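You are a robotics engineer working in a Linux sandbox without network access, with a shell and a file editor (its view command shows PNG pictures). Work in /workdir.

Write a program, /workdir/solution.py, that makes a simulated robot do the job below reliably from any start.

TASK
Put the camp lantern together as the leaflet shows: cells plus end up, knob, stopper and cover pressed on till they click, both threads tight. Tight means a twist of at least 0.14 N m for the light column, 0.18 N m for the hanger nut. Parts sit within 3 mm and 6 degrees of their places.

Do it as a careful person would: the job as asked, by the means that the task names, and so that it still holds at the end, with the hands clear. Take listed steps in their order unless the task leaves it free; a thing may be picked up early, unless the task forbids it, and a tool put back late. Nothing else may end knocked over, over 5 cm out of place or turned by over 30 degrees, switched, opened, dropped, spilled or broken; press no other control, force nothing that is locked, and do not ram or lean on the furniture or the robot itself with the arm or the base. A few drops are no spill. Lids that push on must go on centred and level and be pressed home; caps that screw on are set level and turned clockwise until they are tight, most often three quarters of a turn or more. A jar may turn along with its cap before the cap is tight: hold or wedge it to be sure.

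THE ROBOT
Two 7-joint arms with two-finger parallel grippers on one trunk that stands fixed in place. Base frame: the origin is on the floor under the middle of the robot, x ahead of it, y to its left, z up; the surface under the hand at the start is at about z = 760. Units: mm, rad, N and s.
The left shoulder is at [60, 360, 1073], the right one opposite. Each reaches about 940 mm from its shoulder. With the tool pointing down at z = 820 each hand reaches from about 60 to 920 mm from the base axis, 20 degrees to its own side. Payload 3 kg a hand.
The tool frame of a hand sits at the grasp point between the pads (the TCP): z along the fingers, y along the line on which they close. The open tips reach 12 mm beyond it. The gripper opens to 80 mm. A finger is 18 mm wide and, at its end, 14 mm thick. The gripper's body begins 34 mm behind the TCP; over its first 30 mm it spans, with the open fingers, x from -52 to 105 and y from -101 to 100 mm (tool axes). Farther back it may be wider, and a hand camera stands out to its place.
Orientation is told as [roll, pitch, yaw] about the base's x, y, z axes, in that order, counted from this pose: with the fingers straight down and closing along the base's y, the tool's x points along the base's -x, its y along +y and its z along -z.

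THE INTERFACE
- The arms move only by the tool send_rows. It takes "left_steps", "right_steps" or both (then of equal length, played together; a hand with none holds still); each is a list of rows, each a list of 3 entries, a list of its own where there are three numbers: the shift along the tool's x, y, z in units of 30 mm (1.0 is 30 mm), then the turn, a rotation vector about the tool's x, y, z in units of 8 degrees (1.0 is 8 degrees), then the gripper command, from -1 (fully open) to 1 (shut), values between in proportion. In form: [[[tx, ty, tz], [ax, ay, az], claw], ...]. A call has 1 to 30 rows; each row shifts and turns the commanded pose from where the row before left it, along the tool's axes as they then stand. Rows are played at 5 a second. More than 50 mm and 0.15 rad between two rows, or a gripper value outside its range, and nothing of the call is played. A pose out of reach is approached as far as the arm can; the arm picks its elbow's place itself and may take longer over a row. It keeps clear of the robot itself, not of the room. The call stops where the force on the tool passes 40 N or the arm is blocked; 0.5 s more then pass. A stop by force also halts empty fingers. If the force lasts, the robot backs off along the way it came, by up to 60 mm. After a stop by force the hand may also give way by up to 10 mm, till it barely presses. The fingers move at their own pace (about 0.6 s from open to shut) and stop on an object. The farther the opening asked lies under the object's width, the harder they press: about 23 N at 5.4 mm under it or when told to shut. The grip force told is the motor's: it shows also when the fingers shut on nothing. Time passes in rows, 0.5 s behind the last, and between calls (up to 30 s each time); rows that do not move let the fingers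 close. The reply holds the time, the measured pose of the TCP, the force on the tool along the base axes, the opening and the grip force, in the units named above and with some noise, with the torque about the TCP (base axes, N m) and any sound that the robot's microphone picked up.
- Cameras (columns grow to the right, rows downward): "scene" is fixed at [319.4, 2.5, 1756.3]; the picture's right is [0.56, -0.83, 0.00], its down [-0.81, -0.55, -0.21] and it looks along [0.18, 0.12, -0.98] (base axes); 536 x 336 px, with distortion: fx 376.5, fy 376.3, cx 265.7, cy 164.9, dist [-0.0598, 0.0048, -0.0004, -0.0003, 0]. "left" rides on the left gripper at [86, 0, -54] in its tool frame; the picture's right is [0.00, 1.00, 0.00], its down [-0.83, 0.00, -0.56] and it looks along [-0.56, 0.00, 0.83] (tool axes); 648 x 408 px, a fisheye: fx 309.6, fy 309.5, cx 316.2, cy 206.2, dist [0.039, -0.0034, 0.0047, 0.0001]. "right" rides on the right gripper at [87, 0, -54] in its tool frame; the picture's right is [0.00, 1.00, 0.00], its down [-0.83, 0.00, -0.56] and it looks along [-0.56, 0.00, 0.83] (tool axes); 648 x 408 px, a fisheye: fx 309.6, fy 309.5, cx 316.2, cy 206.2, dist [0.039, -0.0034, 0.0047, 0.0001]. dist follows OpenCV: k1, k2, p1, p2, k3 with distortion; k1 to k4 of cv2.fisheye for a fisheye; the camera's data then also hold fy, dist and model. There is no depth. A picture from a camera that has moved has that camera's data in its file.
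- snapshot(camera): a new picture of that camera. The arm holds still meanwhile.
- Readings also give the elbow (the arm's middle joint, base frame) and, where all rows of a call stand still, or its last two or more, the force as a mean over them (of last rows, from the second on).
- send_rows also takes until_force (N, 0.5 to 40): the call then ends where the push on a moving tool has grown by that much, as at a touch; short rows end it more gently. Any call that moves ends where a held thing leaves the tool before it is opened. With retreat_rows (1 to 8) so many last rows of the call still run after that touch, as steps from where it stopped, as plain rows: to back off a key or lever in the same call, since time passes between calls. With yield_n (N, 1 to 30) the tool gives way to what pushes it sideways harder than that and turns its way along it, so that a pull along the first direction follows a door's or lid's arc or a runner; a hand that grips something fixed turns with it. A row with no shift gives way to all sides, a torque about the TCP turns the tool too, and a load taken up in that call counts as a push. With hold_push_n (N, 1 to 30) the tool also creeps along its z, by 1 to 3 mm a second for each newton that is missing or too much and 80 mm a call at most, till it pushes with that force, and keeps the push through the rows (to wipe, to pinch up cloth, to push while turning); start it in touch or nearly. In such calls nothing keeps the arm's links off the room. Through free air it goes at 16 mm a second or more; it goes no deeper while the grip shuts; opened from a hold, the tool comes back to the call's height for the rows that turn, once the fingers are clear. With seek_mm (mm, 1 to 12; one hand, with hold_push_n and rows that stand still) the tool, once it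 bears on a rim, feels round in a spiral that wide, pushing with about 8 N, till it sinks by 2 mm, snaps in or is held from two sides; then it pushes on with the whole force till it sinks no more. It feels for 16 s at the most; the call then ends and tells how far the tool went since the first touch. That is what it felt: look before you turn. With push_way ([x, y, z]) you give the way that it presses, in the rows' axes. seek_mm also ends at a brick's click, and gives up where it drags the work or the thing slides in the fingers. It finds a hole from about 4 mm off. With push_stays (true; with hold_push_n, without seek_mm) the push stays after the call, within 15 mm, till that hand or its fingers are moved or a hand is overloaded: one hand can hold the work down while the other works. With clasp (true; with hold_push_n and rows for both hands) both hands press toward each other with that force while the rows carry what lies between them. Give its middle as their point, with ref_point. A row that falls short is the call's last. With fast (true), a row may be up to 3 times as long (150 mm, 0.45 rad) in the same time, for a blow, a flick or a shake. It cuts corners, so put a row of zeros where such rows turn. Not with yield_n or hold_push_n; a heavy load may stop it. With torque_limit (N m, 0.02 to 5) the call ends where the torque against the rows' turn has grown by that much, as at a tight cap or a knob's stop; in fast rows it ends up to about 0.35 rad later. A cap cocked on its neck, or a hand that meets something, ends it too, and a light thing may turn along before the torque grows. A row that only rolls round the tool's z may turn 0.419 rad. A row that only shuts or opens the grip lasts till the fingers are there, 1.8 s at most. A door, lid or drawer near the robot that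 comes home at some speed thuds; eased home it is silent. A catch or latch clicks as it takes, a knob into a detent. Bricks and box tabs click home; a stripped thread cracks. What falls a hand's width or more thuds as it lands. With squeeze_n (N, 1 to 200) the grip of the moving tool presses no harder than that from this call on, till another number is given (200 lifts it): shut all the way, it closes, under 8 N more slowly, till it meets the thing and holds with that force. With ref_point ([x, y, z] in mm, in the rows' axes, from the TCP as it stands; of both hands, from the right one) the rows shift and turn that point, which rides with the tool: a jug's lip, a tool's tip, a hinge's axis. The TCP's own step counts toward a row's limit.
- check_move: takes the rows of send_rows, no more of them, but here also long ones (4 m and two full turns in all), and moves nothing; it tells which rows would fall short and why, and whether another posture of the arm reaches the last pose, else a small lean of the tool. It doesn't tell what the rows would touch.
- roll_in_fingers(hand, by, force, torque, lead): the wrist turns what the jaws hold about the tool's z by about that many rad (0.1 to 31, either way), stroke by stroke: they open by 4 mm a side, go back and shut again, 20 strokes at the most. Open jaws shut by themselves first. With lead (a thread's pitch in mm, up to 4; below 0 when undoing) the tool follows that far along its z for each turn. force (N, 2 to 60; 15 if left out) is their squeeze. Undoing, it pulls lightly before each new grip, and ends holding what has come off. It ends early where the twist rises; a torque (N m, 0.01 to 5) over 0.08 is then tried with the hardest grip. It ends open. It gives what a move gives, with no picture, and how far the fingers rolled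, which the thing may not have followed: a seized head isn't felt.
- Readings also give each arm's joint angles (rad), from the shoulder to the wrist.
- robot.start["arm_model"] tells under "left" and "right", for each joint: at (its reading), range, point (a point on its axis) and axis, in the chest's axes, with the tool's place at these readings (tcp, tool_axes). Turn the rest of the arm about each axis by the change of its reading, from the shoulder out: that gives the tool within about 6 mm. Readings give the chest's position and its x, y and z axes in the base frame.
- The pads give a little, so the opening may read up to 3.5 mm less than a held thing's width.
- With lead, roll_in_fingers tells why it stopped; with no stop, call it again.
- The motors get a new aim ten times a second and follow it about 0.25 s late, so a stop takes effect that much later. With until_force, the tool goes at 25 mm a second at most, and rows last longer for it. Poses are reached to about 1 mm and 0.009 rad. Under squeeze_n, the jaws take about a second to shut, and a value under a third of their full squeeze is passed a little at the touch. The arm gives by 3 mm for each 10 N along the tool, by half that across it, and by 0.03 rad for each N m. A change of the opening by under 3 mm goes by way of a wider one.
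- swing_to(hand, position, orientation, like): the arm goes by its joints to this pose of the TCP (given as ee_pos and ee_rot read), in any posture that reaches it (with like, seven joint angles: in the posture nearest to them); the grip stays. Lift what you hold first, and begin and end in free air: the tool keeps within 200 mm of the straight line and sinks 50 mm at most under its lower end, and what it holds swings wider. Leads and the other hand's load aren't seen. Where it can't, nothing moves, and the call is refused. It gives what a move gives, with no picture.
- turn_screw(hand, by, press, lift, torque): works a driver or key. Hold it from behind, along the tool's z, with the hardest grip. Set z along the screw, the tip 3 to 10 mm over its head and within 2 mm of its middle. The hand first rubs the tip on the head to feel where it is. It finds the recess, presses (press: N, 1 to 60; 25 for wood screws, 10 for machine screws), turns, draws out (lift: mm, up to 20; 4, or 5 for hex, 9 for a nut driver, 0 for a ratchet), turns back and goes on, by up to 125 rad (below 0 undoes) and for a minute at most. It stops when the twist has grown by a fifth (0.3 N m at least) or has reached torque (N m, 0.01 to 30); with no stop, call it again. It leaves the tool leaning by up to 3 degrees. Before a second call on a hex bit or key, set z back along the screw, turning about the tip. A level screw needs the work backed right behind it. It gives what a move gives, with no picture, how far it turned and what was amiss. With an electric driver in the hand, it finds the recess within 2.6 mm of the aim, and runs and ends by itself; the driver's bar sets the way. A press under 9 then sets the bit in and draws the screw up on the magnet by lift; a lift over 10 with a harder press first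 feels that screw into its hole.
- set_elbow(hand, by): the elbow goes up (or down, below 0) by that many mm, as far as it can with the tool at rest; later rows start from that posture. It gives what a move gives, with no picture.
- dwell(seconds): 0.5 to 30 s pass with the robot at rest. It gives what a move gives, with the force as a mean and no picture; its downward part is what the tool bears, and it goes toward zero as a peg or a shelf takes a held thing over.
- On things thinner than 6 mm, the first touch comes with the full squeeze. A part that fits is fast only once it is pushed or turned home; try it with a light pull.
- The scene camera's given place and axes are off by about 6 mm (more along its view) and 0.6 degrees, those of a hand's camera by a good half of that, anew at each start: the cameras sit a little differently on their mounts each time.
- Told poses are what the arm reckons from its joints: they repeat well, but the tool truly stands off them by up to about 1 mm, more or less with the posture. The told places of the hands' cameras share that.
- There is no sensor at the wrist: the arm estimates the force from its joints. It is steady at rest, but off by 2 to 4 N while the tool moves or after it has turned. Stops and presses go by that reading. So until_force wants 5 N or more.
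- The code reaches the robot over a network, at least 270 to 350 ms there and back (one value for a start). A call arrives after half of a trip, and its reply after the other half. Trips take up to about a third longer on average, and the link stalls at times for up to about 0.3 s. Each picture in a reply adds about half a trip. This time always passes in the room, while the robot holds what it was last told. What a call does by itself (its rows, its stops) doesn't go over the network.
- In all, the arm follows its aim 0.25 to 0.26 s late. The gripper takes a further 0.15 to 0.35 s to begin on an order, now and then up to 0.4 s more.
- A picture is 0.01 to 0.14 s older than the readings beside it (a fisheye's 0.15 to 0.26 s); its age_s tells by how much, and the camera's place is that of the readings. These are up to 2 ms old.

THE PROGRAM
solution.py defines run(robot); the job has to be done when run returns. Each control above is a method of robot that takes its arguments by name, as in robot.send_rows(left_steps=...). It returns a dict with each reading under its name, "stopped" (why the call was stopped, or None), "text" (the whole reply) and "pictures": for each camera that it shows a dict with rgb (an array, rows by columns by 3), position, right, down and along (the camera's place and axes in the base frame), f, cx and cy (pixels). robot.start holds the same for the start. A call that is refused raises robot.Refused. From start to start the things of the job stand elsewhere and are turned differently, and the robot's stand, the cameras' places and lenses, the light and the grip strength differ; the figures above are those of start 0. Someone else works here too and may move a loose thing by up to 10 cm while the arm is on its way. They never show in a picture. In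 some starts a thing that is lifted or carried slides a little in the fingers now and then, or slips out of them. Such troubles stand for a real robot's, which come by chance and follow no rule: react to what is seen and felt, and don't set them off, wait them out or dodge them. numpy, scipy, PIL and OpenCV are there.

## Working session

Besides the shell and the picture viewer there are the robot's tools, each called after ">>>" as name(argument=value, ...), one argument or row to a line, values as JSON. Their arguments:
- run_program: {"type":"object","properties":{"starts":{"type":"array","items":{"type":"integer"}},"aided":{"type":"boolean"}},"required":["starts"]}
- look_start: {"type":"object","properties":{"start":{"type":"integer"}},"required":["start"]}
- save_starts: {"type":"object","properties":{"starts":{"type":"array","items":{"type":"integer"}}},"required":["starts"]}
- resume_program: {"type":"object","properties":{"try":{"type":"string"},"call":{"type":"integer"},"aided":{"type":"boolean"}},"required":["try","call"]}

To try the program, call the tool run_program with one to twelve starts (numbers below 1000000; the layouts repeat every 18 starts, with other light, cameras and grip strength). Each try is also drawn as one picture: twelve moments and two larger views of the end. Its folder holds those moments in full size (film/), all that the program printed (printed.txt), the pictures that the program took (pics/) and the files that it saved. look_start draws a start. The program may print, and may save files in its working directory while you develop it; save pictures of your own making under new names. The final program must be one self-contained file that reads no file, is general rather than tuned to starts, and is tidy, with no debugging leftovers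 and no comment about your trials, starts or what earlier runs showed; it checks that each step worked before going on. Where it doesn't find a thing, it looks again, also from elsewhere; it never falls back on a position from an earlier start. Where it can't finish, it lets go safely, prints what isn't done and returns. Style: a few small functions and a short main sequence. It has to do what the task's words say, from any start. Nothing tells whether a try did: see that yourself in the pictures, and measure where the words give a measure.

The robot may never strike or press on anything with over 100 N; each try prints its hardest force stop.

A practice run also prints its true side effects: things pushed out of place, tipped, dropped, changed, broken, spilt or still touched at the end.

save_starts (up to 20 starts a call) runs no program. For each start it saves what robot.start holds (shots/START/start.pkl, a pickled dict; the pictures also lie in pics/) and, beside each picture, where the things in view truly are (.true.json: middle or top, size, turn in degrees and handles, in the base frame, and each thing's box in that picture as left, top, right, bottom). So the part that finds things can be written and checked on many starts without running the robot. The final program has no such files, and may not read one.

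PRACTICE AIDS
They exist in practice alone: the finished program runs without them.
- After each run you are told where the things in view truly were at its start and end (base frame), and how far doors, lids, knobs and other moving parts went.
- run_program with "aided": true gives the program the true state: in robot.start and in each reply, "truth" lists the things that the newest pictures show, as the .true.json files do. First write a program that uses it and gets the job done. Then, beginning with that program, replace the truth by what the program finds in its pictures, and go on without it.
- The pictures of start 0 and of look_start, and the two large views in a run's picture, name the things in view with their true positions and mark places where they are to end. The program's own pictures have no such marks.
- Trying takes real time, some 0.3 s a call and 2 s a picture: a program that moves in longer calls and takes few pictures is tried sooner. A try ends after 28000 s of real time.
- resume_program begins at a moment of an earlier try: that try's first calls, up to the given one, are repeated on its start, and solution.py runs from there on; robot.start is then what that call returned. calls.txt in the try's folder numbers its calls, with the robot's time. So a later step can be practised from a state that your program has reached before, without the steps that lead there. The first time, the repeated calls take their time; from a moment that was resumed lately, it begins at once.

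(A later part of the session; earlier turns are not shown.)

```bash
cd /workdir; cat src/c_view.py src/d_arm.py
```

```text
# ---------------------------------------------------------------- pictures and model fitting

class View:
    """A hand camera's picture. `mount` corrects the told pose of the camera; `screens` are
    pairs of solids and their pose, the things in the hand's own way."""

    def __init__(self, picture, mount, screens):
        self.rgb = picture["rgb"].astype(np.float32)
        axes = np.transpose([picture["right"], picture["down"], picture["along"]])
        self.told = shift(*picture["position"]) @ turn(*Rotation.from_matrix(axes).as_rotvec(degrees=True))
        self.focal, self.centre = np.array([picture["f"], picture["fy"]]), np.array([picture["cx"], picture["cy"]])
        self.lens = np.r_[picture["dist"][3::-1], 1.0]
        self.mount, self.screens = mount, screens

    @property
    def pose(self):
        return self.told @ self.mount

    def pixels(self, local):
        """Where points given in the camera's own frame show."""
        radius = np.hypot(local[..., 0], local[..., 1]) + 1e-9
        angle = np.arctan2(radius, local[..., 2])
        return local[..., :2] * (angle * np.polyval(self.lens, angle ** 2) / radius)[..., None] * self.focal + self.centre

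    def project(self, points):
        return self.pixels(apply(inv(self.pose), points))

    def inside(self, pixels, border=4):
        within = (pixels > border) & (pixels < np.array(self.rgb.shape[1::-1]) - border)
        return within.all(-1) & (norm((pixels - self.centre) / self.focal, axis=-1) < 1.05)

    def shows(self, points, screens=()):
        seen = self.inside(self.project(points))
        for solids, pose in (*self.screens, *screens):
            back = inv(pose)
            seen[seen] = ~screened(solids, apply(back, place_of(self.pose)), apply(back, points[seen]), 1.0)
        return seen


def sample(image, pixels):
    """An image's values at a 2-D array of pixel positions."""
    return cv2.remap(image, pixels.astype(np.float32), None, cv2.INTER_LINEAR, borderMode=cv2.BORDER_REPLICATE)


# Edge points of a model, their pixels, the normals there and the edge strength along these.
Marks = namedtuple("Marks", "view points pixels normals offsets strength")
Fit = namedtuple("Fit", "pose support count")


def mark_edges(view, shape, pose, reach, screens=()):
    """Read the picture across each visible edge of a shape, up to `reach` pixels to either side."""
    points, ways = edges(shape, apply(inv(pose), place_of(view.pose)))
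    pixels = view.project(apply(pose, points))
    runs = view.project(apply(pose, points + 0.1 * ways)) - pixels
    seen = view.shows(apply(pose, points), screens) & (norm(runs, axis=1) > 0.02)
    points, pixels, runs = points[seen], pixels[seen], unit(runs[seen])
    normals = runs[:, ::-1] * [1, -1]
    offsets = np.arange(-np.ceil(reach) - 1, np.ceil(reach) + 1.1, 0.5)
    if not seen.any():
        return Marks(view, points, pixels, normals, offsets[1:-1], np.zeros((0, len(offsets) - 2)))
    lines = pixels[:, None] + normals[:, None] * offsets[:, None]
    colours = sum(sample(view.rgb, lines + side * runs[:, None]) for side in (-1, 0, 1)) / 3
    slopes = ndimage.gaussian_filter1d(colours[:, 2:] - colours[:, :-2], 1.0, axis=1)
    return Marks(view, points, pixels, normals, offsets[1:-1], norm(slopes, axis=2))


def nearest_edges(marks, reach):
    """Offset and weight of the likeliest edge along each normal."""
    g = marks.strength
    peaks = (g[:, 1:-1] >= g[:, 2:]) & (g[:, 1:-1] > g[:, :-2])
    appeal = peaks * np.sqrt(g[:, 1:-1]) * np.exp(-0.5 * (marks.offsets[1:-1] / (0.7 * reach)) ** 2)
    rows, best = np.arange(len(g)), appeal.argmax(1) + 1
    before, top, after = g[rows, best - 1], g[rows, best], g[rows, best + 1]
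    offset = marks.offsets[best] + np.clip(0.25 * (before - after) / np.minimum(before - 2 * top + after, -1e-6), -1, 1)
    return offset, peaks.any(1) * top ** 2 / (top ** 2 + 7.0 ** 2)


def drift(marks, pose, axes):
    """How far each mark moves along its normal for a small step of the shape in these axes."""
    steps = [axes @ nudge(0.05 * step) @ inv(axes) @ pose for step in np.eye(7, 6)]
    moved = marks.view.project(np.array([apply(step, marks.points) for step in steps]))
    return ((moved[:6] - moved[6]) * marks.normals).sum(-1).T / 0.05


def salience(marks):
    """How much the edge at each offset stands out from those near it."""
    gain = marks.strength / (marks.strength + 12)
    return ndimage.maximum_filter1d(gain, 3, axis=1) - ndimage.uniform_filter1d(gain, 25, axis=1)


def evidence(shape, pose, views, screens=()):
    """How plainly the views show the shape at this pose: about 0 if it is not there, 0.2 or more if it is."""
    gains = [salience(mark_edges(view, shape, pose, 6, screens)) for view in views]
    gains = np.concatenate([gain[:, gain.shape[1] // 2] for gain in gains])
    return gains.sum() / (len(gains) + 20)


def search(shape, pose, views, axes, steps, screens=()):
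    """Of the given small steps, take the one that lays the shape's edges best on those seen."""
    score = -1e-6 * norm(steps, axis=1)
    for view in views:
        moves = drift(mark_edges(view, shape, pose, 0, screens), pose, axes) @ steps.T
        if len(moves):
            marks = mark_edges(view, shape, pose, np.abs(moves).max() + 6, screens)
            score += np.take_along_axis(salience(marks), np.rint(2 * (moves - marks.offsets[0])).astype(int), 1).sum(0)
    return axes @ nudge(steps[score.argmax()]) @ inv(axes) @ pose


def grid(*spans, pitch=1.0):
    """All steps within these spans of the six degrees of freedom."""
    return np.array(list(product(*(np.arange(-(s // pitch), s // pitch + 1) * pitch for s in spans))))


def refine(shape, pose, views, axes, spread, screens=(), expected=None):
    """Fit the pose to the edges nearby. `spread` tells, in `axes`, how far it may differ from the expected."""
    expected = pose if expected is None else expected
    stiffness = np.diag(1 / np.square(spread, dtype=float))
    for reach in (4, 3, 2, 2):
        marks = [mark_edges(view, shape, pose, reach, screens) for view in views]
        slope = np.vstack([drift(m, pose, axes) for m in marks])
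        offset, weight = np.hstack([nearest_edges(m, reach) for m in marks])
        away, step = step_of(inv(axes) @ pose @ inv(expected) @ axes), np.zeros(6)
        for _ in range(5):
            trust = 0.5 * weight / (1 + ((offset - slope @ step) / (0.3 * reach)) ** 2)
            step = np.linalg.solve(slope.T * trust @ slope + stiffness, slope.T * trust @ offset - stiffness @ away)
        pose = axes @ nudge(step) @ inv(axes) @ pose
    return Fit(pose, np.sum(weight * (np.abs(offset - slope @ step) < 1.2)) / max(len(weight), 1), len(weight))


def refit(shape, pose, views, axes, spread, steps, screens=()):
    """Refine a pose, unless one of the steps leads to a clearly better fit."""
    near = refine(shape, pose, views, axes, spread, screens)
    far = refine(shape, search(shape, pose, views, axes, steps, screens), views, axes, spread, screens)
    return far if far.support > near.support + 0.06 else near


def fit_mount(shape, pose, views):
    """Adjust the mount that these views of one thing share, along with the thing's pose."""
    mount, stiffness = views[0].mount, np.diag(1 / np.square([4, 4, 8, 0.5, 0.5, 0.5] + [1e3] * 6))
    alone = [search(shape, pose, [view], pose, grid(9, 9, 15, 0, 0, 3, pitch=1.5)) for view in views]
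    alone = [refine(shape, own, [view], own, [5, 5, 5, 3, 3, 3]).pose for view, own in zip(views, alone)]
    for reach in (2, 4, 3, 2, 2):
        marks = [mark_edges(view, shape, own, reach) for view, own in zip(views, alone)]
        slope = np.vstack([np.c_[-drift(m, pose, m.view.pose), drift(m, pose, pose)] for m in marks])
        offset, weight = np.hstack([nearest_edges(m, reach) for m in marks])
        offset += np.hstack([((m.pixels - m.view.project(apply(pose, m.points))) * m.normals).sum(1) for m in marks])
        away, step = np.r_[step_of(mount), np.zeros(6)], np.zeros(12)
        for slack in (30, 10, 3, 1, 0.5, 0.3, 0.3):
            trust = 0.2 * weight / (1 + ((offset - slope @ step) / (slack * reach)) ** 2)
            step = np.linalg.solve(slope.T * trust @ slope + stiffness, slope.T * trust @ offset - stiffness @ away)
        mount[:] = mount @ nudge(step[:6])
        pose = pose @ nudge(step[6:])
        alone = [pose] * len(views)
    return Fit(pose, np.sum(weight * (np.abs(offset - slope @ step) < 1.2)) / max(len(weight), 1), len(weight))
# ---------------------------------------------------------------- the arms

FULL_GRIP = 200


class Arm:
    """An arm with its hand and its camera. `part` is what it holds, `held` the pose of that in the tool frame."""

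    def __init__(self, robot, side, sounds):
        self.robot, self.side, self.sounds, self.sign = robot, side, sounds, {"left": 1, "right": -1}[side]
        self.shoulder = np.array([60.0, 360.0 * self.sign, 1073.0])
        self.rest = shift(330, 560 * self.sign, 1100) @ FINGERS_DOWN
        self.mount, self.calibrated, self.failed = np.eye(4), False, []
        self.claw, self.part, self.held = -1.0, None, None
        self.note(robot.start)

    def note(self, reply):
        def reading(name):
            return reply[f"{self.side}_{name}"]
        angles = Rotation.from_euler("xyz", reading("ee_rot")).as_rotvec(degrees=True)
        self.pose = shift(*reading("ee_pos")) @ turn(*angles) @ FINGERS_DOWN
        self.width, self.push, self.twist = reading("width"), reading("ft_force")[2], reading("ft_torque")[2]
        self.wrist = self.sign * (np.degrees(reading("joint angles")[6]) + 45)
        self.halted = bool(reply["stopped"]) or "out of reach" in reply["text"]
        self.sounds += re.findall("snap|pop", str(reply.get("heard")))

    def easy_heading(self, place):
        """The heading of the tool at which the wrist is in the middle of its range."""
        return bearing(place - self.shoulder) - 45 * self.sign

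    def roll(self, pose):
        """How far the wrist is turned from the middle of its range."""
        return wrap(heading_of(pose) - self.easy_heading(place_of(pose)))

    def split(self, pose):
        """A pose as six numbers that can be blended: place, lean, and heading within the wrist's range."""
        lean = unit(np.cross(-UP, pose[:3, 2])) * lean_of(pose @ FINGERS_DOWN)
        return np.r_[place_of(pose), lean[:2], self.easy_heading(place_of(pose)) + self.roll(pose)]

    def strain(self, pose):
        """How near a pose is to the limits of arm and wrist: 0 is easy, 1 is out of reach."""
        x, y, z = (inv(pose) @ np.r_[self.shoulder, 1]).T[:3]
        stretch = np.hypot(np.hypot(x, y) - 88, z + 207)
        across = -self.sign * pose[..., 1, 3] / 380
        return np.max([(stretch - 600) / 112, (abs(self.roll(pose)) - 90) / 60, across], 0).clip(0)

    def effort(self, *poses):
        """The cost of reaching all these poses: more near one that has failed, infinite out of reach."""
        strain = np.max([self.strain(pose) for pose in poses], 0)
        misses = sum(norm((poses[0] - failed)[..., :3, :] * [60, 60, 60, 1], axis=(-2, -1)) < 30 for failed in self.failed)
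        return np.where(strain < 0.93, 4 * strain ** 3 + 5 * misses, np.inf)

    def path(self, start, goal, stride):
        """The poses on the way to a goal, a row apart."""
        first, way = self.split(start), self.split(goal) - self.split(start)
        count = int(max(norm(way[:3]) / stride, (norm(way[3:5]) + abs(way[5])) / 8.4)) + 1
        blends = first + np.outer(np.arange(1, count + 1) / count, way)
        return [shift(*blend[:3]) @ turn(*blend[3:5]) @ turn(z=blend[5]) @ FINGERS_DOWN for blend in blends]

    def play(self, steps, **options):
        """Play steps in the tool frame as rows, in as many calls as it takes. False if they were stopped."""
        rows = [[(step[:3] / 30).tolist(), (step[3:] / 8).tolist(), self.claw] for step in steps]
        for first in range(0, len(rows), 30):
            try:
                self.note(self.robot.send_rows(**{self.side + "_steps": rows[first:first + 30]}, **options))
            except self.robot.Refused as refusal:
                raise Trouble(f"a move was refused: {refusal}") from refusal
            if self.part and self.claw > 0.9 and self.width < 0.55 * KINDS[self.part.name].width - 2:
                name, self.part = self.part.name, None
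                raise Trouble(f"the {name} is not in the fingers")
            if self.halted:
                return False
        return True

    def feel(self, goal, force, stride=5.0):
        """Move toward a goal till the push grows by a force. True if it got there untouched."""
        poses = [self.pose] + self.path(self.pose, goal, stride)
        return self.play([step_of(inv(here) @ there) for here, there in zip(poses, poses[1:])], until_force=force)

    def move(self, *goals, stride=48.0):
        """Move through free air."""
        poses = [self.pose]
        for goal in goals:
            poses += self.path(poses[-1], goal, stride)
        if not self.play([step_of(inv(here) @ there) for here, there in zip(poses, poses[1:])]):
            self.failed.append(goals[-1])
            raise Trouble(f"the {self.side} hand was stopped on its way")

    def rise(self, height, stride=30.0):
        self.move(shift(z=height) @ self.pose, stride=stride)

    def spin(self, angle, sink=0.0, pace=23.5):
        """Go down a little, then turn clockwise about the tool's own axis, by so many degrees a row."""
        count = int(abs(angle) / pace) + 1
        self.play([np.array([0, 0, sink, 0, 0, 0])] * bool(sink) + [np.array([0, 0, 0, 0, 0, angle / count])] * count)

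    def stand(self, count=1, **options):
        self.play([np.zeros(6)] * count, **options)

    def open(self, width):
        self.claw = 1 - min(width, 80) / 40
        self.stand()

    def shut(self, force=FULL_GRIP):
        self.claw = 1.0
        self.stand(3, squeeze_n=force)

    def look(self):
        picture = self.robot.snapshot(camera=self.side)["pictures"][self.side]
        return View(picture, self.mount, [(gripper(self.width), self.pose)])


def heading_of(tool):
    m = tool @ FINGERS_DOWN
    return np.degrees(np.arctan2(m[..., 1, 0] - m[..., 0, 1], m[..., 0, 0] + m[..., 1, 1]))


def sight(point, heading, pitch, distance):
    """The pose of the tool from which its camera looks at a point."""
    return shift(*point) @ turn(z=heading) @ turn(y=pitch) @ FINGERS_DOWN @ shift(0.56 * distance - 86, 0, 54 - 0.83 * distance)
```

```bash
cd /workdir; cat src/e_scan.py src/f_plan.py
```

```text
# ---------------------------------------------------------------- finding things

TABLE, MAT = 760.0, 766.0
ORIGIN, CELLS, CELL = np.array([216.0, -564.0]), (528, 752), 1.5


def floor_plan(z, coarse=1):
    """The middles of the cells of a grid over the bench, at a height."""
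    x, y = (ORIGIN[k] + (np.arange(CELLS[k] // coarse) + 0.5) * CELL * coarse for k in (0, 1))
    return np.dstack([*np.meshgrid(x, y, indexing="ij"), np.full((len(x), len(y)), z)])


def cell_of(points):
    return tuple(((points[..., k] - ORIGIN[k]) / CELL).astype(np.int32).clip(0, CELLS[k] - 1) for k in (0, 1))


def grown(image, margin):
    size = 2 * round(margin / CELL) + 1
    return cv2.dilate(image, cv2.getStructuringElement(cv2.MORPH_ELLIPSE, (size, size)))


def distance_from(mask):
    return CELL * cv2.distanceTransform((~mask).astype(np.uint8), cv2.DIST_L2, 5)


class Part:
    def __init__(self, name, shape, pose):
        self.name, self.shape, self.pose = name, shape, pose

    @property
    def middle(self):
        return apply(self.pose, height_of(self.shape) / 2 * UP)

    @property
    def upright(self):
        return lean_of(self.pose) < 30


def screens_of(parts):
    return [(part.shape.solids, part.pose) for part in parts]


def heights_of(parts):
    """The top of the parts over each cell."""
    heights = np.zeros(CELLS, np.float32)
    for corners in sorted((apply(p.pose, hull(s)) for p in parts for s in p.shape.solids + p.shape.bulk),
                          key=lambda corners: corners[:, 2].max()):
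        cv2.fillConvexPoly(heights, cv2.convexHull(np.transpose(cell_of(corners)[::-1]).copy()), corners[:, 2].max())
    return heights


def resting(shape, tip):
    """The pose of a shape, tipped this way, that rests on z = 0 with its middle over the origin."""
    pose = tip @ shift(z=-height_of(shape) / 2)
    return shift(z=-apply(pose, hull_of(shape._replace(bulk=())))[:, 2].min()) @ pose


def attitudes(name, shape, upright):
    """The ways in which a part can stand, or else lie, on a level surface."""
    period = KINDS[name].period
    if upright:
        tips, spins = [np.eye(4)], np.arange(0, period, 15 if period == 15 else 5)
    else:
        tips, spins = [turn(y=90), turn(x=180)] + [turn(x=90)] * (period > 15), np.arange(0, 360, 10)
    tips = [resting(shape, tip) for tip in tips]
    return [turn(z=spin) @ tip for tip in tips for spin in spins if abs(tip[2, 2]) < 0.5 or spin < period]


def locate(part, views, screens, span):
    """Move a part's pose to where the views show it, within about a span of where it was thought to be."""
    shape, pose, top = part.shape, part.pose, height_of(part.shape)
    leans = grid(0, 0, 0, 14, 14, 0, pitch=2)

    def axes(height):
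        return shift(*apply(pose, height * UP))
    pose = search(shape, pose, views, axes(top / 2), grid(span, span, 6, 0, 0, 3, pitch=1.5), screens)
    if part.name != "base":
        pose = search(shape, pose, views, axes(top if lean_of(pose) < 45 else top / 2), leans, screens)
        pose = search(shape, pose, views, axes(top / 2), grid(3, 3, 3, 0, 0, 4), screens)
    return refine(shape, pose, views, axes(top / 2), [4, 4, 4, 4, 4, 4], screens).pose


def straightened(shape, pose):
    """A lean too small to come from standing on the mat's edge is taken for none."""
    if np.tan(np.radians(min(lean_of(pose), 45))) > 0.75 * (MAT - TABLE) / max(2 * solid.a for solid in shape.solids):
        return pose
    half = height_of(shape) / 2
    return shift(*apply(pose, half * UP)) @ turn(z=bearing(pose[:2, 0])) @ shift(z=-half)


def likeness(tones, colour):
    """How like a colour these tones (logarithms of colours) are, from 0 to 1. Gloss may make them paler."""
    wanted = np.log(colour, dtype=np.float32)
    light = tones.mean(-1, keepdims=True)
    tint, hue = tones - light, wanted - wanted.mean()
    strength = (tint @ hue / (hue @ hue)).clip(0.6, 1.4)[:, None]
    return np.exp(-np.square(tint - strength * hue).sum(-1) / 0.06 - np.square(light[:, 0] - wanted.mean()) / 0.5)


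class Scan:
    """Views of the bench, laid over one another at a height: what is truly at that height comes out sharp."""

    def __init__(self, views):
        self.views, self.levels, self.beige = views, {}, {}
        for view in views:
            colours, weight = self.laid(view, MAT)
            red, green, blue = (tones := np.log(colours[weight > 0.7] + 8)).T
            beige = tones[(red - blue > 0.2) & (red > green) & (red - green < 0.3) & (green > 4.2)]
            self.beige[view] = np.median(beige, 0) if len(beige) > 2000 else np.log(BEIGE, dtype=np.float32)
        labels, count = ndimage.label(ndimage.binary_opening(self.votes(())[0] > 0.5, iterations=3))
        patches = [np.argwhere(labels == k + 1) for k in range(count)]
        patches = [patch for patch in patches if len(patch) * CELL ** 2 > 250 ** 2]
        if not patches:
            raise Trouble("the mat is not in sight")
        beyond_floor = max(patches, key=lambda patch: patch[:, 0].mean())
        corners = cv2.boxPoints(cv2.minAreaRect(beyond_floor[:, ::-1].astype(np.int32)))
        self.mat = cv2.fillConvexPoly(np.zeros(CELLS, np.uint8), np.rint(corners).astype(np.int32), 1) > 0
        self.aside = distance_from(self.mat)

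    def laid(self, view, z, screens=()):
        """The colour of each cell in a view, and how well the view shows it."""
        points = floor_plan(z, 4 if screens else 8)
        shown = view.shows(points.reshape(-1, 3), screens).reshape(points.shape[:2])
        weight = ndimage.binary_erosion(shown, border_value=1) * 300 / norm(points - place_of(view.pose), axis=2)
        pixels, weight = (cv2.resize(coarse.astype(np.float32), CELLS[::-1]) for coarse in (view.project(points), weight))
        return sample(view.rgb, pixels), weight

    def votes(self, screens):
        """For each cell, the shares of the views in which it looks like the mat, and like neither mat nor table."""
        mat, other, total = 0, 0, 0.05
        for view in self.views:
            colours, weight = self.laid(view, MAT, screens)
            tones = np.log(cv2.blur(colours, (3, 3)) + 8) - self.beige[view]
            light = tones.mean(2)
            like = (norm(tones - light[..., None], axis=2) < 0.06) & (light > -0.5) & (light < 0.25)
            mat, other, total = mat + weight * like, other + weight * (~like & (light > -0.5)), total + weight
        return mat / total, other / total

    def ground(self, parts):
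        """The height of all but the parts. What is not bare is taken to be the higher, the wider it is."""
        clutter = ndimage.binary_opening(self.votes(screens_of(parts))[1] > 0.7, iterations=2)
        clutter[:self.mat.any(1).argmax()] = False
        clutter = ndimage.binary_fill_holes(clutter) & (grown(heights_of(parts), 6) == 0)
        heights = MAT + np.maximum(14, 1.3 * distance_from(~clutter))
        return np.where(clutter, heights, np.where(self.mat, MAT, TABLE)).astype(np.float32)

    def level(self, z):
        """The tone of each cell, and its edge as a complex number of twice the edge's angle."""
        z = TABLE + 3 * round((z - TABLE) / 3)
        if z not in self.levels:
            tones, edge, total = 0, 0, 1e-3
            for view in self.views:
                colours, weight = self.laid(view, z)
                dx, dy = (cv2.Sobel(np.sqrt(colours + 4), -1, *way) for way in ((0, 1), (1, 0)))
                xx, xy, yy = (cv2.transform(square, np.ones((1, 3))) for square in (dx * dx, dx * dy, dy * dy))
                edge = edge + np.dstack([xx - yy, 2 * xy]) * (weight / (xx + yy + 12))[..., None]
                tones, total = tones + (np.log(colours + 8) - self.beige[view]) * weight[..., None], total + weight
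            edge = cv2.GaussianBlur(edge / (total[..., None] + 0.5), None, 0.6)
            tones = tones / total[..., None] + np.log(BEIGE, dtype=np.float32)
            self.levels[z] = tones.reshape(-1, 3), edge.view(np.complex64).ravel()
        return self.levels[z]

    def read(self, layer, point, cells):
        """The tone (layer 0) or the edge (1) at a point, when its origin is moved over each of the cells."""
        return self.level(point[2])[layer].take(cells + int(np.rint(point[:2] / CELL) @ [CELLS[1], 1]), 0, mode="clip")

    def colour_fit(self, name, pose, cells, most=None):
        spots = list(KINDS[name].spots.items())[:most]
        fits = [likeness(self.read(0, apply(pose, spot), cells), colour) for spot, colour in spots]
        return np.mean(fits, 0) if fits else np.full(len(cells), 0.9)

    def outline_fit(self, shape, pose, cells):
        points, ways = edges(shape, pose[2, :3] * 3e3, 5.0)
        marks = [mark for mark in zip(apply(pose, points), ways @ pose[:2, :3].T @ [1, 1j]) if mark[0][2] < MAT + 105]
        marks = marks[::len(marks) // 80 + 1]
        return sum((self.read(1, point, cells) * -np.complex64(way * way).conj()).real for point, way in marks) / len(marks)

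    def guesses(self, name, shape, upright, known):
        """The likeliest poses of a part, away from the known parts."""
        rests = [shift(z=z) @ pose for pose in attitudes(name, shape, upright) for z in (TABLE, MAT)]
        free = np.flatnonzero((grown(heights_of(known), 4) == 0) & (self.aside < 200))
        score, which = np.zeros(CELLS), np.zeros(CELLS, int)
        for k, rest in enumerate(rests):
            cells = free[self.colour_fit(name, rest, free, 1) > 0.02]
            fit = self.outline_fit(shape, rest, cells) + 0.4 * self.colour_fit(name, rest, cells).clip(0, 0.7) - self.aside.flat[cells] / 1000
            better = fit > score.flat[cells]
            score.flat[cells[better]], which.flat[cells[better]] = fit[better], k
        peaks = np.argwhere((score > 0.1) & (score == ndimage.maximum_filter(score, 9)))
        peaks = peaks[np.argsort(-score[tuple(peaks.T)])][:16]
        return [shift(*ORIGIN + (peak + 0.5) * CELL) @ rests[which[tuple(peak)]] for peak in peaks]

    def rating(self, part, screens):
        """How well edges, colours and place speak for a part: beyond doubt from about 0.35 on."""
        cell = cell_of(part.middle)
        colours = self.colour_fit(part.name, shift(*-part.middle[:2]) @ part.pose, np.array([cell[0] * CELLS[1] + cell[1]]))
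        odd = self.aside[cell] / 3000 + (lean_of(part.pose) > 45) * (0.02 if KINDS[part.name].spots else 0.08)
        return evidence(part.shape, part.pose, self.views, screens) + 0.15 * colours[0] - odd

    def find(self, name, shape, count, known, may_lie):
        """Rated candidates for the parts of a kind, best first."""
        screens, rated = screens_of(known), []
        for upright in (True, False)[:1 + may_lie]:
            parts = [Part(name, shape, pose) for pose in self.guesses(name, shape, upright, known)]
            for part in parts[:count] + sorted(parts[count:], key=lambda part: -self.rating(part, screens))[:3]:
                part.pose = locate(part, self.views, screens, 3 + KINDS[name].width / 25)
                rated.append((self.rating(part, screens), part))
            found = []
            for rating, part in sorted(rated, key=lambda entry: -entry[0]):
                if rating > 0.2 and all(depth_in(shape.solids, apply(inv(p.pose), part.middle)) < -4 for _, p in found):
                    found.append((rating, part))
            if len(found) >= count and found[count - 1][0] > 0.33 and name not in ("stopper", "knob"):
                break
        return found
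# ---------------------------------------------------------------- choosing the moves

# The part, the arm, the tool's pose in the part's frame, the pose that the part is to get, and how awkward it all is.
Plan = namedtuple("Plan", "part arm grip goal cost")
NO_PLAN = Plan(None, None, None, None, np.inf)
MOST_LEAN = 50


class Relief:
    """The height of everything on the bench."""

    def __init__(self, ground, parts):
        heights = np.maximum(ground, heights_of(parts))
        self.grown = {margin: grown(heights, margin) for margin in (2, 7, 18)}

    def rise(self, poses, points, margin):
        """How far points, carried by each of the poses, would have to rise to clear all within a margin."""
        points = apply(poses, points)
        return (self.grown[margin][cell_of(points)] - points[..., 2]).max(-1)

    def crowding(self, poses, opening):
        """How tight a place each of these poses is for the hand: infinite where it does not fit."""
        cost = np.where(lean_of(poses @ FINGERS_DOWN) < MOST_LEAN, 0.0, np.inf)
        for margin, room, weight in ((2, 0.4, 1e9), (7, 5, 0.2), (18, 10, 0.05)):
            fits = cost < 1e3
            cost[fits] += weight * (self.rise(poses[fits], hand_points(opening), margin) + room).clip(0, 12)
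        return np.where(cost < 1e3, cost, np.inf)


def opening_for(name):
    return KINDS[name].width + (8 if name in ("knob", "stopper") else 11)


@lru_cache(maxsize=None)
def grips_of(name, upright):
    """Poses of the tool at which it can hold a part, in the part's frame, and how awkward each is."""
    kind, options = KINDS[name], []
    tilts = (0, 10, 20, 30, 40, 48) if upright else (30, 40, 48, 60, 75, 90, 105, 120, 135, 150, 180)
    for (rank, height), tilt, side in product(enumerate(kind.grips[:1 if upright else None]), tilts, (1, -1)):
        for back in ((3.5, 7) if tilt else (0,)) if upright else (0, 5, 8, 11, 14):
            grip = shift(z=height) @ turn(y=side * tilt) @ FINGERS_DOWN @ shift(z=-back)
            points = apply(grip, hand_points(opening_for(name)))
            if (side > 0 or tilt % 180) and depth_in(SHAPES[name].solids + SHAPES[name].bulk, points).max() < -1.5:
                spins = range(0, 360, 15 if upright and name != "stopper" else 90)
                cost = tilt / 8 * upright + back / 7 + rank / 4
                options += [(turn(z=spin) @ grip, cost) for spin in spins]
                if upright:
                    break
    return tuple(map(np.array, zip(*options)))


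def hover_pose(name, tool, lift):
    """From where the hand's camera sees both a held part and its place: a wide part is held aside."""
    hover = shift(z=lift) @ tool
    hover[..., :2, 3] -= 70 * unit(tool[..., :2, 0]) * (name in ("cover", "roof"))
    return hover


def choose_plan(bench, part, goals, lift, most_tilt=180):
    """The least awkward way to take a part and bring it to one of the goals, coming from so high above."""
    relief, opening = bench.relief(but=part), opening_for(part.name)
    grips, costs = grips_of(part.name, part.upright)
    usable = (lean_of(grips @ FINGERS_DOWN) < most_tilt + 1) & (abs((part.pose @ grips)[:, 2, 1]) < 0.3)
    grips, tools = grips[usable], part.pose @ grips[usable]
    costs = costs[usable] + relief.crowding(tools, opening)
    options = [(cost + 0.6 * (arm is not bench.working), arm, grip) for arm in bench.arms
               for grip, cost in zip(grips, costs + arm.effort(tools, shift(z=70) @ tools))]
    best, unsteady = NO_PLAN, np.where(lean_of(goals) < 45, lean_of(goals) / 6, 0)
    for cost, arm, grip in sorted(options, key=lambda option: option[0]):
        if cost >= best.cost - 0.5:
            break
        tools = goals @ grip
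        total = cost + unsteady + arm.effort(tools, hover_pose(part.name, tools, lift))
        total[total < best.cost] += relief.crowding(tools[total < best.cost], opening)
        if total.min() < best.cost:
            best = Plan(part, arm, grip, goals[total.argmin()], total.min())
    return best


def lift_for(bench, step):
    """How far above its seat a part is clear of the lantern."""
    return height_of(bench.lantern.shape) + 15 - step.seat[2, 3]


def plan_fitting(bench, step):
    """The best way to take a part for a step straight to its seat."""
    seats = np.array([bench.lantern.pose @ step.seat @ turn(z=spin) for spin in range(0, 360, KINDS[step.name].period)])
    parts = [part for part in bench.loose if part.name == step.name and (part.upright or part.name == "rod")]
    plans = [choose_plan(bench, part, seats, lift_for(bench, step), 0 if step.hold == "thread" else 180) for part in parts]
    return min([NO_PLAN, *plans], key=lambda plan: plan.cost)


def free_spots(bench, part, shunned):
    """A few bare places on the mat for a part, well away from other things and from the shunned points."""
    things = (np.maximum(bench.ground, heights_of(bench.parts(but=part))) > MAT + 1) | bench.racks
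    radius = norm(apply(part.pose, hull_of(part.shape))[:, :2] - part.middle[:2], axis=1).max()
    places, spots = floor_plan(MAT), []
    score = distance_from(things).clip(0, 70 + radius)
    score -= sum((170 - norm(places[..., :2] - point[:2], axis=2)).clip(0) for point in shunned) / 2
    score[distance_from(things | ~bench.mat) < radius + 15] = -np.inf
    while len(spots) < 4 and np.isfinite(score.max()):
        spots.append(places.reshape(-1, 3)[score.argmax()])
        score[norm(places - spots[-1], axis=2) < 70] = -np.inf
    return spots


def plans_aside(bench, part, shunned):
    """Ways to stand a part on a free spot, and for a fallen one also ways to lay it there."""
    tips = [np.eye(4)]
    if not part.upright and height_of(part.shape) < 30:
        tips += [turn(*lean) for lean in ((12, 0), (-12, 0), (0, 12), (0, -12))]
    groups = [[turn(z=spin) @ resting(part.shape, tip) for tip in tips for spin in range(0, 360, 45)]]
    if not part.upright:
        groups += [[pose] for pose in attitudes(part.name, part.shape, False)[::9] if lean_of(pose) < 135]
    spots = free_spots(bench, part, shunned)
    plans = [choose_plan(bench, part, np.array([shift(*spot) @ pose for spot in spots for pose in group]), 60)
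             for group in groups if spots]
    return [plan for plan in plans if plan.arm]


def look_ahead(bench, step, depth):
    """The first move of the cheapest way to a step, with up to `depth` things set elsewhere before it."""
    wanted = [part for part in bench.loose if part.name == step.name]
    best = plan_fitting(bench, step)
    best = best._replace(cost=min(best.cost, 40 if any(part.upright for part in wanted) else 80))
    busy = [place_of(bench.lantern.pose @ step.seat)] + [part.middle for part in wanted]
    for part in bench.loose if depth else ():
        if min(norm((part.middle - point)[:2]) for point in busy) < 130 + part.shape.solids[0].a:
            for aside in plans_aside(bench, part, [point for point in busy if norm(point - part.middle) > 1]):
                cost, pose = aside.cost / 2 + (7 if part.name == "rod" else 4), part.pose
                if cost < best.cost:
                    part.pose = straightened(part.shape, aside.goal)
                    cost += look_ahead(bench, step, depth - 1).cost
                    part.pose = pose
                    best = aside._replace(cost=cost) if cost < best.cost else best
    return best


def next_move(bench, step):
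    """The plan for a step, or for a move that makes way for it."""
    if not any(part.name == step.name for part in bench.loose):
        raise Trouble(f"no {step.name} is in sight")
    for depth in range(3):
        plan = look_ahead(bench, step, depth)
        if plan.cost < 9 + 15 * depth:
            break
    if not plan.arm:
        raise Trouble(f"there is no way to fit the {step.name}")
    return plan


# The tool's pose in the base's frame, with the edges of both fingertips sunk into the two wells of one side.
HOOKS = [turn(z=side) @ shift(-24.5, 0, 34.5) @ turn(y=-25) @ shift(9, 0, 12) @ turn(z=flip) @ FINGERS_DOWN
         for side in range(0, 360, 90) for flip in (0, 180)]
HOOK_OPENING = 27.5


def site_cost(bench, pose):
    """How awkward the work will be with the base at this pose."""
    relief = Relief(bench.ground, [Part("base", bench.lantern.shape, pose), *bench.loose])
    cost = sum(max(0, 125 - norm((part.middle - place_of(pose))[:2])) / 15 for part in bench.loose if part.name == "rod")
    for step in LEAFLET[:2]:
        grips, costs = grips_of(step.name, True)
        tools = pose @ step.seat @ grips
        costs = costs + relief.crowding(tools, opening_for(step.name))
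        cost += min(12, *((costs + arm.effort(tools)).min() for arm in bench.arms))
    top = place_of(pose) + 250 * UP
    return cost + min(30, *(3 * arm.effort(shift(*top) @ turn(z=arm.easy_heading(top)) @ FINGERS_DOWN) for arm in bench.arms))


def plan_drawing(bench):
    """A way to draw the base over bare mat to a place where the work is much easier, if there is one."""
    base, bottom = bench.lantern, hull_of(bench.lantern.shape) * [1, 1, 0]
    things = (np.maximum(bench.ground, heights_of(bench.loose)) > MAT + 1) | bench.racks
    room, relief = distance_from(things), bench.relief(but=base)
    needed = min(room[cell_of(apply(base.pose, bottom))].min() - 2, 12)
    best = NO_PLAN._replace(cost=site_cost(bench, base.pose) - 3)
    for x, y, spin in product((-50, -90, -130), (0, -35, 35), (0, -25, 25)):
        way = np.array([shift(x * share, y * share) @ base.pose @ turn(z=spin * share) for share in np.linspace(0, 1, 9)])
        clear = room[cell_of(apply(way, bottom))].min(1)
        if clear.min() >= needed and clear[-1] > 12 and bench.mat[cell_of(apply(way[-1], bottom))].all():
            site = site_cost(bench, way[-1]) + abs(y) / 70 + abs(spin) / 30
            for hook, arm in product(HOOKS, bench.arms) if site < best.cost else ():
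                slant = abs(wrap(bearing(-(way @ hook)[:, :2, 2]) - bearing(np.array([x, y])))).max()
                cost = site + (arm.effort(way @ hook) + relief.crowding(way @ hook, HOOK_OPENING)).max() / 2 + slant / 45
                if slant < 55 and np.ptp(arm.roll(way @ hook)) < 90 and cost < best.cost:
                    best = Plan(base, arm, hook, way[-1], cost)
    return best
```

```bash
cd /workdir; cat src/g_bench.py src/h_work.py src/i_main.py
```

```text
# ---------------------------------------------------------------- the bench

class Bench:
    """The arms, and what is known of the things before them."""

    def __init__(self, robot):
        self.sounds, self.working = [], None
        self.arms = [Arm(robot, side, self.sounds) for side in ("left", "right")]
        self.ground, self.mat, self.racks = np.full(CELLS, MAT + 110, np.float32), None, None
        self.lantern, self.loose, self.done = None, [], 0
        self.surveys, self.ghosts = 0, []

    def parts(self, but=None):
        return [part for part in (self.lantern, *self.loose) if part not in (None, but)]

    def relief(self, but=None):
        return Relief(self.ground, self.parts(but))


def fly(bench, arm, goal):
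    """Go to a pose over the top of all that is on the way."""
    points = hand_points(round(arm.width))
    if arm.part:
        points = np.vstack([points, apply(arm.held, hull_of(arm.part.shape))])
    way = np.array([arm.pose] + arm.path(arm.pose, goal, 36))
    floor = way[:, 2, 3] + bench.relief(but=arm.part).rise(way, points, 18) + 25
    heights = np.maximum(way[:, 2, 3], ndimage.maximum_filter1d(floor, 3))
    way[:, 2, 3] = np.minimum(np.maximum.accumulate(heights), np.maximum.accumulate(heights[::-1])[::-1])
    arm.move(way[0], *way, way[-1], goal)


def travel(bench, arm, goal):
    """Go to a pose, with the other arm out of the way."""
    for other in bench.arms:
        if other is not arm and norm(place_of(other.pose) - place_of(other.rest)) > 20:
            fly(bench, other, other.rest)
    bench.working = arm
    fly(bench, arm, goal)


def peek(bench, arm, point, headings, pitch=0, distance=190, subject=None):
    """Look at a point from one of the headings, as nearly as reach and room allow."""
    options = list(product(enumerate(headings), (0, -12, -24, -36, 15)))
    poses = np.array([sight(point, heading, pitch + more, distance) for (_, heading), more in options])
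    lifts = (bench.relief().rise(poses, hand_points(80), 18) + 25).clip(0)
    poses[:, 2, 3] += lifts
    costs = arm.effort(poses) / 2 + lifts / 80 + [rank / 4 + abs(more) / 30 for (rank, _), more in options]
    for k, eye in enumerate(apply(poses, [[86, 0, -54]])[:, 0]) if subject else ():
        corners = apply(subject.pose, hull_of(subject.shape))[::3]
        costs[k] += 3 * np.any([screened(solids, apply(inv(pose), eye), apply(inv(pose), corners))
                                for solids, pose in screens_of(bench.parts(but=subject))], 0).mean()
    if not np.isfinite(costs.min()):
        return []
    arm.claw = -1.0
    travel(bench, arm, poses[costs.argmin()])
    return [arm.look()]


def calibrate(bench, arm, part, views):
    """Find how the camera sits on its mount, from views all round a large part."""
    point, close = apply(part.pose, part.shape.solids[0].z1 * UP), []
    for heading, pitch in ((100, 0), (35, 25), (-30, -5), (-100, 15)):
        heading = arm.easy_heading(point) + heading * arm.sign
        close += peek(bench, arm, point, (heading, heading - 20, heading + 20), pitch, 200)
    if len(close) < 3 or fit_mount(part.shape, part.pose, close + views).support < 0.6:
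        arm.mount[:] = np.eye(4)
        raise Trouble(f"the {arm.side} camera could not be calibrated on the {part.name}")
    arm.calibrated = True


def take_stock(bench, views, names):
    """Find the lantern and the loose parts of these kinds. True if none is missing."""
    scan, parts, complete = Scan(views), [], True
    for name in names:
        count = sum(step.name == name for step in LEAFLET[bench.done:]) + (name == "base")
        shape = lantern_shape(LEAFLET[:bench.done]) if name == "base" else SHAPES[name]
        found = [(rating - 0.1 * sum(ghost.name == name and norm(ghost.middle - part.middle) < 10 for ghost in bench.ghosts), part)
                 for rating, part in (scan.find(name, shape, count, parts, "rod" in names and name != "base") if count else ())]
        parts += [part for _, part in sorted(found, key=lambda entry: -entry[0])[:count]]
        complete &= len(found) >= count
    for part in parts:
        part.pose = straightened(part.shape, part.pose)
    bench.lantern = next((part for part in parts if part.name == "base"), None)
    bench.loose = [part for part in parts if part is not bench.lantern]
    bench.mat = scan.mat
    if "rod" in names:
        slim = [part for part in parts if part.name in ("cell", "rod")]
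        bench.racks = grown(heights_of(slim), 12) > 0 if bench.racks is None else bench.racks
        bench.ground = scan.ground(parts)
    return complete


def sweep(bench, arm):
    """Views of an arm's half of the bench, each time from other places."""
    x, y, heading = ((0, 0, 0), (70, 40, 25), (-60, 70, -25), (40, -50, 0))[bench.surveys % 4]
    spots = [(690, 300), (690, 60), (460, 60), (460, 300)]
    return [view for ahead, aside in spots
            for view in peek(bench, arm, (ahead + x, 30 + arm.sign * (aside + y), MAT), (heading * arm.sign, 0), 12, 340)]


def survey(bench):
    """Look over the whole bench and find everything; look again from elsewhere while something is missing."""
    views = []
    for _ in range(3):
        for arm in sorted(bench.arms, key=lambda arm: arm is not bench.working):
            views += sweep(bench, arm)
        bench.surveys += 1
        if not all(arm.calibrated for arm in bench.arms):
            take_stock(bench, views, ("cover", "base", "roof"))
            for arm in bench.arms[::-1]:
                if not arm.calibrated and bench.parts():
                    part = min(bench.parts(), key=lambda part: norm(part.middle - [520, 300 * arm.sign, MAT]) + 400 * (part is bench.lantern))
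                    calibrate(bench, arm, part, [view for view in views if view.mount is arm.mount])
        if take_stock(bench, views, KINDS):
            break
    if not bench.lantern:
        raise Trouble("the lantern's base is not in sight")


def measure(bench, part, views):
    """Fit a loose part to close views of it."""
    screens = screens_of(bench.parts(but=part))
    pose = straightened(part.shape, locate(part, views, screens, 7.5))
    middle = shift(*apply(pose, height_of(part.shape) / 2 * UP))
    pose = refine(part.shape, pose, views, middle, [3, 3, 3, 1, 1, 3], screens).pose
    if evidence(part.shape, pose, views, screens) < 0.12:
        bench.ghosts.append(part)
        raise Trouble(f"the {part.name} is not where it was seen")
    part.pose = pose @ turn(z=-step_of(inv(part.pose) @ pose)[5] * (KINDS[part.name].period == 15))


def track(bench, views, screens=()):
    """Fit the lantern to close views of it. It may have been pushed or turned a little."""
    lantern, fits = bench.lantern, []
    screens = [*screens, *screens_of(part for part in bench.loose if part is not bench.working.part)]
    for spin in (0, -8, 8, -16, 16, -24, -32, -40, -48):
        pose = lantern.pose @ turn(z=spin)
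        fits.append(refit(lantern.shape, pose, views, pose, [3, 3, 1, 0.4, 0.4, 3], grid(7.5, 7.5, 3, 0, 0, 4.5, pitch=1.5), screens))
        if fits[-1].support > 0.6:
            break
    best = max(fits, key=lambda fit: fit.support)
    if best.support < 0.45:
        raise Trouble("the lantern is not where it was seen")
    lantern.pose = best.pose


def check_hold(bench, arm, view):
    """Measure how the held part sits in the fingers. It may have slid or swung."""
    pose = arm.pose @ arm.held
    axes, across = arm.pose.copy(), arm.pose[:3, 1]
    axes[:3, 2] = unit(pose[:3, 2] - across * (across @ pose[:3, 2]))
    axes[:3, 0] = np.cross(across, axes[:3, 2])
    spin = 3 if arm.part.name in ("cover", "roof") else 0.5
    fit = refit(arm.part.shape, pose, [view], axes, [1, 0.3, 0.8, 0.4, 2, spin], grid(4, 0, 9, 0, 8, spin))
    arm.held = inv(arm.pose) @ fit.pose
    return [(arm.part.shape.solids, fit.pose)]
# ---------------------------------------------------------------- the work

THREAD_TRAVEL, THREAD_TURN = 4.2, 1090
# The twist that counts as tight (N m), and the grip (N) at which the fingers slip at well over that twist.
TIGHT = {"column": (0.14, 21), "nut": (0.18, 19)}
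# Where a part is tried, across its guide, when it lands on the rim.
TRIES = ((0, 0), (0, 0), (1.1, 0), (-1.1, 0), (0, 1.1), (0, -1.1), (2.2, 0), (-2.2, 0), (1.3, 1.3), (-1.3, -1.3), (1.3, -1.3), (-1.3, 1.3))


def take(bench, plan):
    """Look at a part from two sides, grip it and lift it. False if the look shows that the plan must change."""
    arm, part, opening = plan.arm, plan.part, opening_for(plan.part.name)
    tool = part.pose @ plan.grip
    side = -np.sign(arm.roll(tool) or 1)
    views = peek(bench, arm, part.middle, heading_of(tool) + side * np.array([65, -65, 95, -95, 40, -40]), subject=part)
    height = max(bench.relief().rise(tool, hand_points(width), 18) for width in (80, 10)) + 20
    travel(bench, arm, shift(z=height) @ tool)
    measure(bench, part, views + [arm.look()])
    tool = part.pose @ plan.grip
    if not np.isfinite(bench.relief(but=part).crowding(tool[None], opening)[0] + arm.effort(tool)):
        return False
    arm.claw = 1 - opening / 40
    arm.move(shift(z=height - 8) @ tool)
    arm.move(shift(z=height - 12) @ tool)
    if not arm.feel(tool, 9) and arm.pose[2, 3] > tool[2, 3] + 3:
        arm.failed.append(tool)
        raise Trouble(f"the hand met something on its way to the {part.name}")
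    arm.part = part
    arm.shut()
    arm.held = nudge(step_of(inv(arm.pose) @ tool) * [1, 0, 1, 0, 1, 0]) @ inv(plan.grip)
    arm.rise(24, stride=8)
    return True


def offset(arm, seat):
    """Where the held part is, seen from its seat."""
    return place_of(inv(seat) @ arm.pose @ arm.held)


def line_up(arm, seat, height):
    """Bring the held part to rest just so high over its seat."""
    for more in (2, 1, 0.5, 0):
        arm.move(seat @ shift(z=height + more) @ inv(arm.held), stride=10)
        if norm(offset(arm, seat)[:2]) < 0.3:
            break


def enter(arm, seat, guide, depth, on_rim=lambda seat: seat):
    """Lower the held part into its guide, down to a depth over its seat. On the rim, try again a little aside."""
    for count, (x, y) in enumerate(TRIES):
        aside = x * unit(arm.pose[:3, 0] * [1, 1, 0]) + y * arm.pose[:3, 1]
        aim = shift(*aside) @ seat
        line_up(arm, aim, guide + 1.5)
        for force in (5, 8):
            if arm.feel(aim @ shift(z=depth) @ inv(arm.held), force, stride=4) or offset(arm, aim)[2] < max(depth, 0) + 1.8:
                return aim
            if offset(arm, aim)[2] > guide - 2.5:
                break
        arm.rise(guide + 5 - offset(arm, aim)[2], stride=8)
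        seat = on_rim(seat) if count == 0 else seat
    arm.failed.append(seat @ inv(arm.held))
    raise Trouble(f"the {arm.part.name} does not go in")


def click(bench, arm, step=1.5):
    """Press till the catch is heard, then ease off to a light push."""
    for _ in range(10):
        if bench.sounds[-1:] == ["snap"] or arm.push > 18:
            break
        arm.rise(-step)
    arm.rise(0.3 * (arm.push - 3))
    return bench.sounds[-1:] == ["snap"]


def stored_twist(arm, name):
    """Let go, and tell by how much the twist on the wrist falls with that."""
    def mean():
        return np.mean([(arm.stand(), arm.twist)[1] for _ in range(6)])
    gripping = mean()
    arm.open(opening_for(name))
    return gripping - mean()


def screw(bench, arm, name, seat):
    """Run a thread down with a grip so light that it slips at the end, then twist it tight, slowly."""
    needed, force = TIGHT[name]
    grip, turned = inv(arm.held)[2, 3], 0

    def regrip(roll, squeeze):
        arm.open(opening_for(name))
        arm.spin(arm.roll(arm.pose) - roll)
        place = apply(seat, (grip + THREAD_TRAVEL * max(0, 1 - turned / THREAD_TURN)) * UP)
        arm.move(shift(*place - place_of(arm.pose)) @ arm.pose)
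        arm.shut(squeeze)

    arm.shut(4)
    arm.rise(THREAD_TRAVEL - 1 - offset(arm, seat)[2], stride=1)
    arm.part = None
    for goal in THREAD_TURN + np.array([120, 600, 1100]):
        while turned < goal:
            if turned:
                regrip(130, 5.5)
            stroke = arm.roll(arm.pose) + 130
            arm.spin(stroke)
            turned += stroke
        regrip(35, force)
        arm.spin(70, pace=4)
        if stored_twist(arm, name) > 0.6 * needed:
            break
    else:
        print(f"The {name} did not feel tight.")
    if bench.sounds[-1] == "pop":
        arm.shut()
        arm.rise(6, stride=2)
        click(bench, arm, 1)


def let_go(bench, arm, part):
    """Open the fingers, rise clear and look back at the part."""
    arm.part = None
    arm.open(opening_for(part.name))
    clear = bench.relief().rise(arm.pose, hand_points(80), 18) + 30
    arm.move(shift(z=15) @ arm.pose, stride=8)
    arm.rise(max(clear, 70) - 15)
    arm.open(80)
    return arm.look()


def fit(bench, arm, step, goal):
    """Bring the held part to its seat, fasten it, let go and check that it is home."""
    part, lantern, place, views = arm.part, bench.lantern, inv(bench.lantern.pose) @ goal, []

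    def sight_in(_=None):
        views.append(arm.look())
        views[-1].screens += check_hold(bench, arm, views[-1])
        track(bench, views[-2:])
        return lantern.pose @ place

    lift = lift_for(bench, step)
    travel(bench, arm, hover_pose(part.name, goal @ inv(arm.held), lift))
    seat = sight_in()
    arm.move(seat @ shift(z=lift) @ inv(arm.held), stride=25)
    arm.feel(seat @ shift(z=step.guide + 5) @ inv(arm.held), 9)
    if step.hold == "click":
        bench.sounds.append("loose")
    seat = enter(arm, sight_in(), step.guide, {"click": 0.5, "weight": -1.2, "thread": THREAD_TRAVEL + 0.8}[step.hold], sight_in)
    if step.hold == "click" and not click(bench, arm):
        raise Trouble(f"the {part.name} does not click")
    if step.hold == "thread":
        screw(bench, arm, part.name, lantern.pose @ place)
    part.pose = lantern.pose @ place
    view = let_go(bench, arm, part)
    bench.loose.remove(part)
    track(bench, [view], screens_of([part]))
    seat, screens = lantern.pose @ place, screens_of(bench.parts())
    steps = np.outer(np.arange(-2, step.guide + 3, 0.5), [0, 0, 1, 0, 0, 0])
    part.pose = refit(part.shape, seat, [view], seat, [0.5, 0.5, 2, 0.5, 0.5, 1], steps, screens).pose
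    if evidence(part.shape, part.pose, [view], screens) < 0.08:
        raise Trouble(f"the {part.name} is not in its place")
    if (inv(seat) @ part.pose)[2, 3] > 2.5 or (step.hold == "click" and bench.sounds[-1] != "snap"):
        print(f"The {part.name} is not home.")
        bench.loose.append(part)
        return
    bench.done += 1
    lantern.shape = lantern_shape(LEAFLET[:bench.done])


def set_down(bench, arm, goal):
    """Set the held part down at a pose on the bench."""
    part = arm.part
    travel(bench, arm, shift(z=45) @ goal @ inv(arm.held))
    check_hold(bench, arm, arm.look())
    arm.move(shift(z=20) @ goal @ inv(arm.held), stride=15)
    arm.feel(shift(z=-4) @ goal @ inv(arm.held), 5, stride=3)
    part.pose = straightened(part.shape, arm.pose @ arm.held)
    return let_go(bench, arm, part)


def draw_base(bench, plan):
    """Set the fingertips into two wells of the base and draw it to a better place."""
    arm, base = plan.arm, bench.lantern
    views = peek(bench, arm, base.middle, arm.easy_heading(base.middle) + np.array([0, 30, -30]), -12, 220)
    travel(bench, arm, shift(z=70) @ base.pose @ plan.grip)
    base.pose = locate(base, views + [arm.look()], screens_of(bench.loose), 7.5)
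    track(bench, views + [arm.look()])
    arm.open(HOOK_OPENING)
    arm.held = inv(plan.grip)
    arm.move(shift(z=12) @ base.pose @ plan.grip, stride=25)
    line_up(arm, base.pose, 5)
    arm.feel(base.pose @ plan.grip, 6, stride=2)
    arm.feel(shift(*plan.goal[:2, 3], base.pose[2, 3]) @ turn(z=bearing(plan.goal[:2, 0])) @ plan.grip, 18)
    base.pose = straightened(base.shape, arm.pose @ arm.held)
    arm.rise(80)
    arm.open(80)
    views = [arm.look()]
    base.pose[2, 3] = MAT
    track(bench, views)
# ---------------------------------------------------------------- the job

def advance(bench):
    """Make one move toward the next step of the leaflet."""
    step = LEAFLET[bench.done]
    plan = next_move(bench, step)
    if not take(bench, plan):
        return
    if norm(place_of(plan.goal) - place_of(bench.lantern.pose @ step.seat)) < 1:
        fit(bench, plan.arm, step, plan.goal)
    else:
        measure(bench, plan.part, [set_down(bench, plan.arm, plan.goal)])


def back_off(bench):
    """Put back what a hand holds, and lift both hands clear."""
    for arm in bench.arms:
        with suppress(Trouble):
            if arm.part:
                set_down(bench, arm, arm.part.pose)
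        with suppress(Trouble):
            if arm.part:
                arm.feel(shift(z=-300) @ arm.pose, 6)
            arm.part = None
            arm.open(arm.width + 8)
            fly(bench, arm, arm.rest)


def run(robot):
    bench, troubles, known = Bench(robot), 0, False
    for _ in range(3 * len(LEAFLET)):
        try:
            if not known:
                survey(bench)
                known = True
                if bench.done == 0 and troubles < 3 and (plan := plan_drawing(bench)).arm:
                    draw_base(bench, plan)
            advance(bench)
        except Trouble as trouble:
            print(f"Trouble: {trouble}.")
            troubles, known = troubles + 1, False
            back_off(bench)
        if bench.done == len(LEAFLET) or troubles > 7:
            break
    back_off(bench)
    left = [step.name for step in LEAFLET[bench.done:]]
    print("Not done: " + ", ".join(left) if left else "The lantern is put together.")
```

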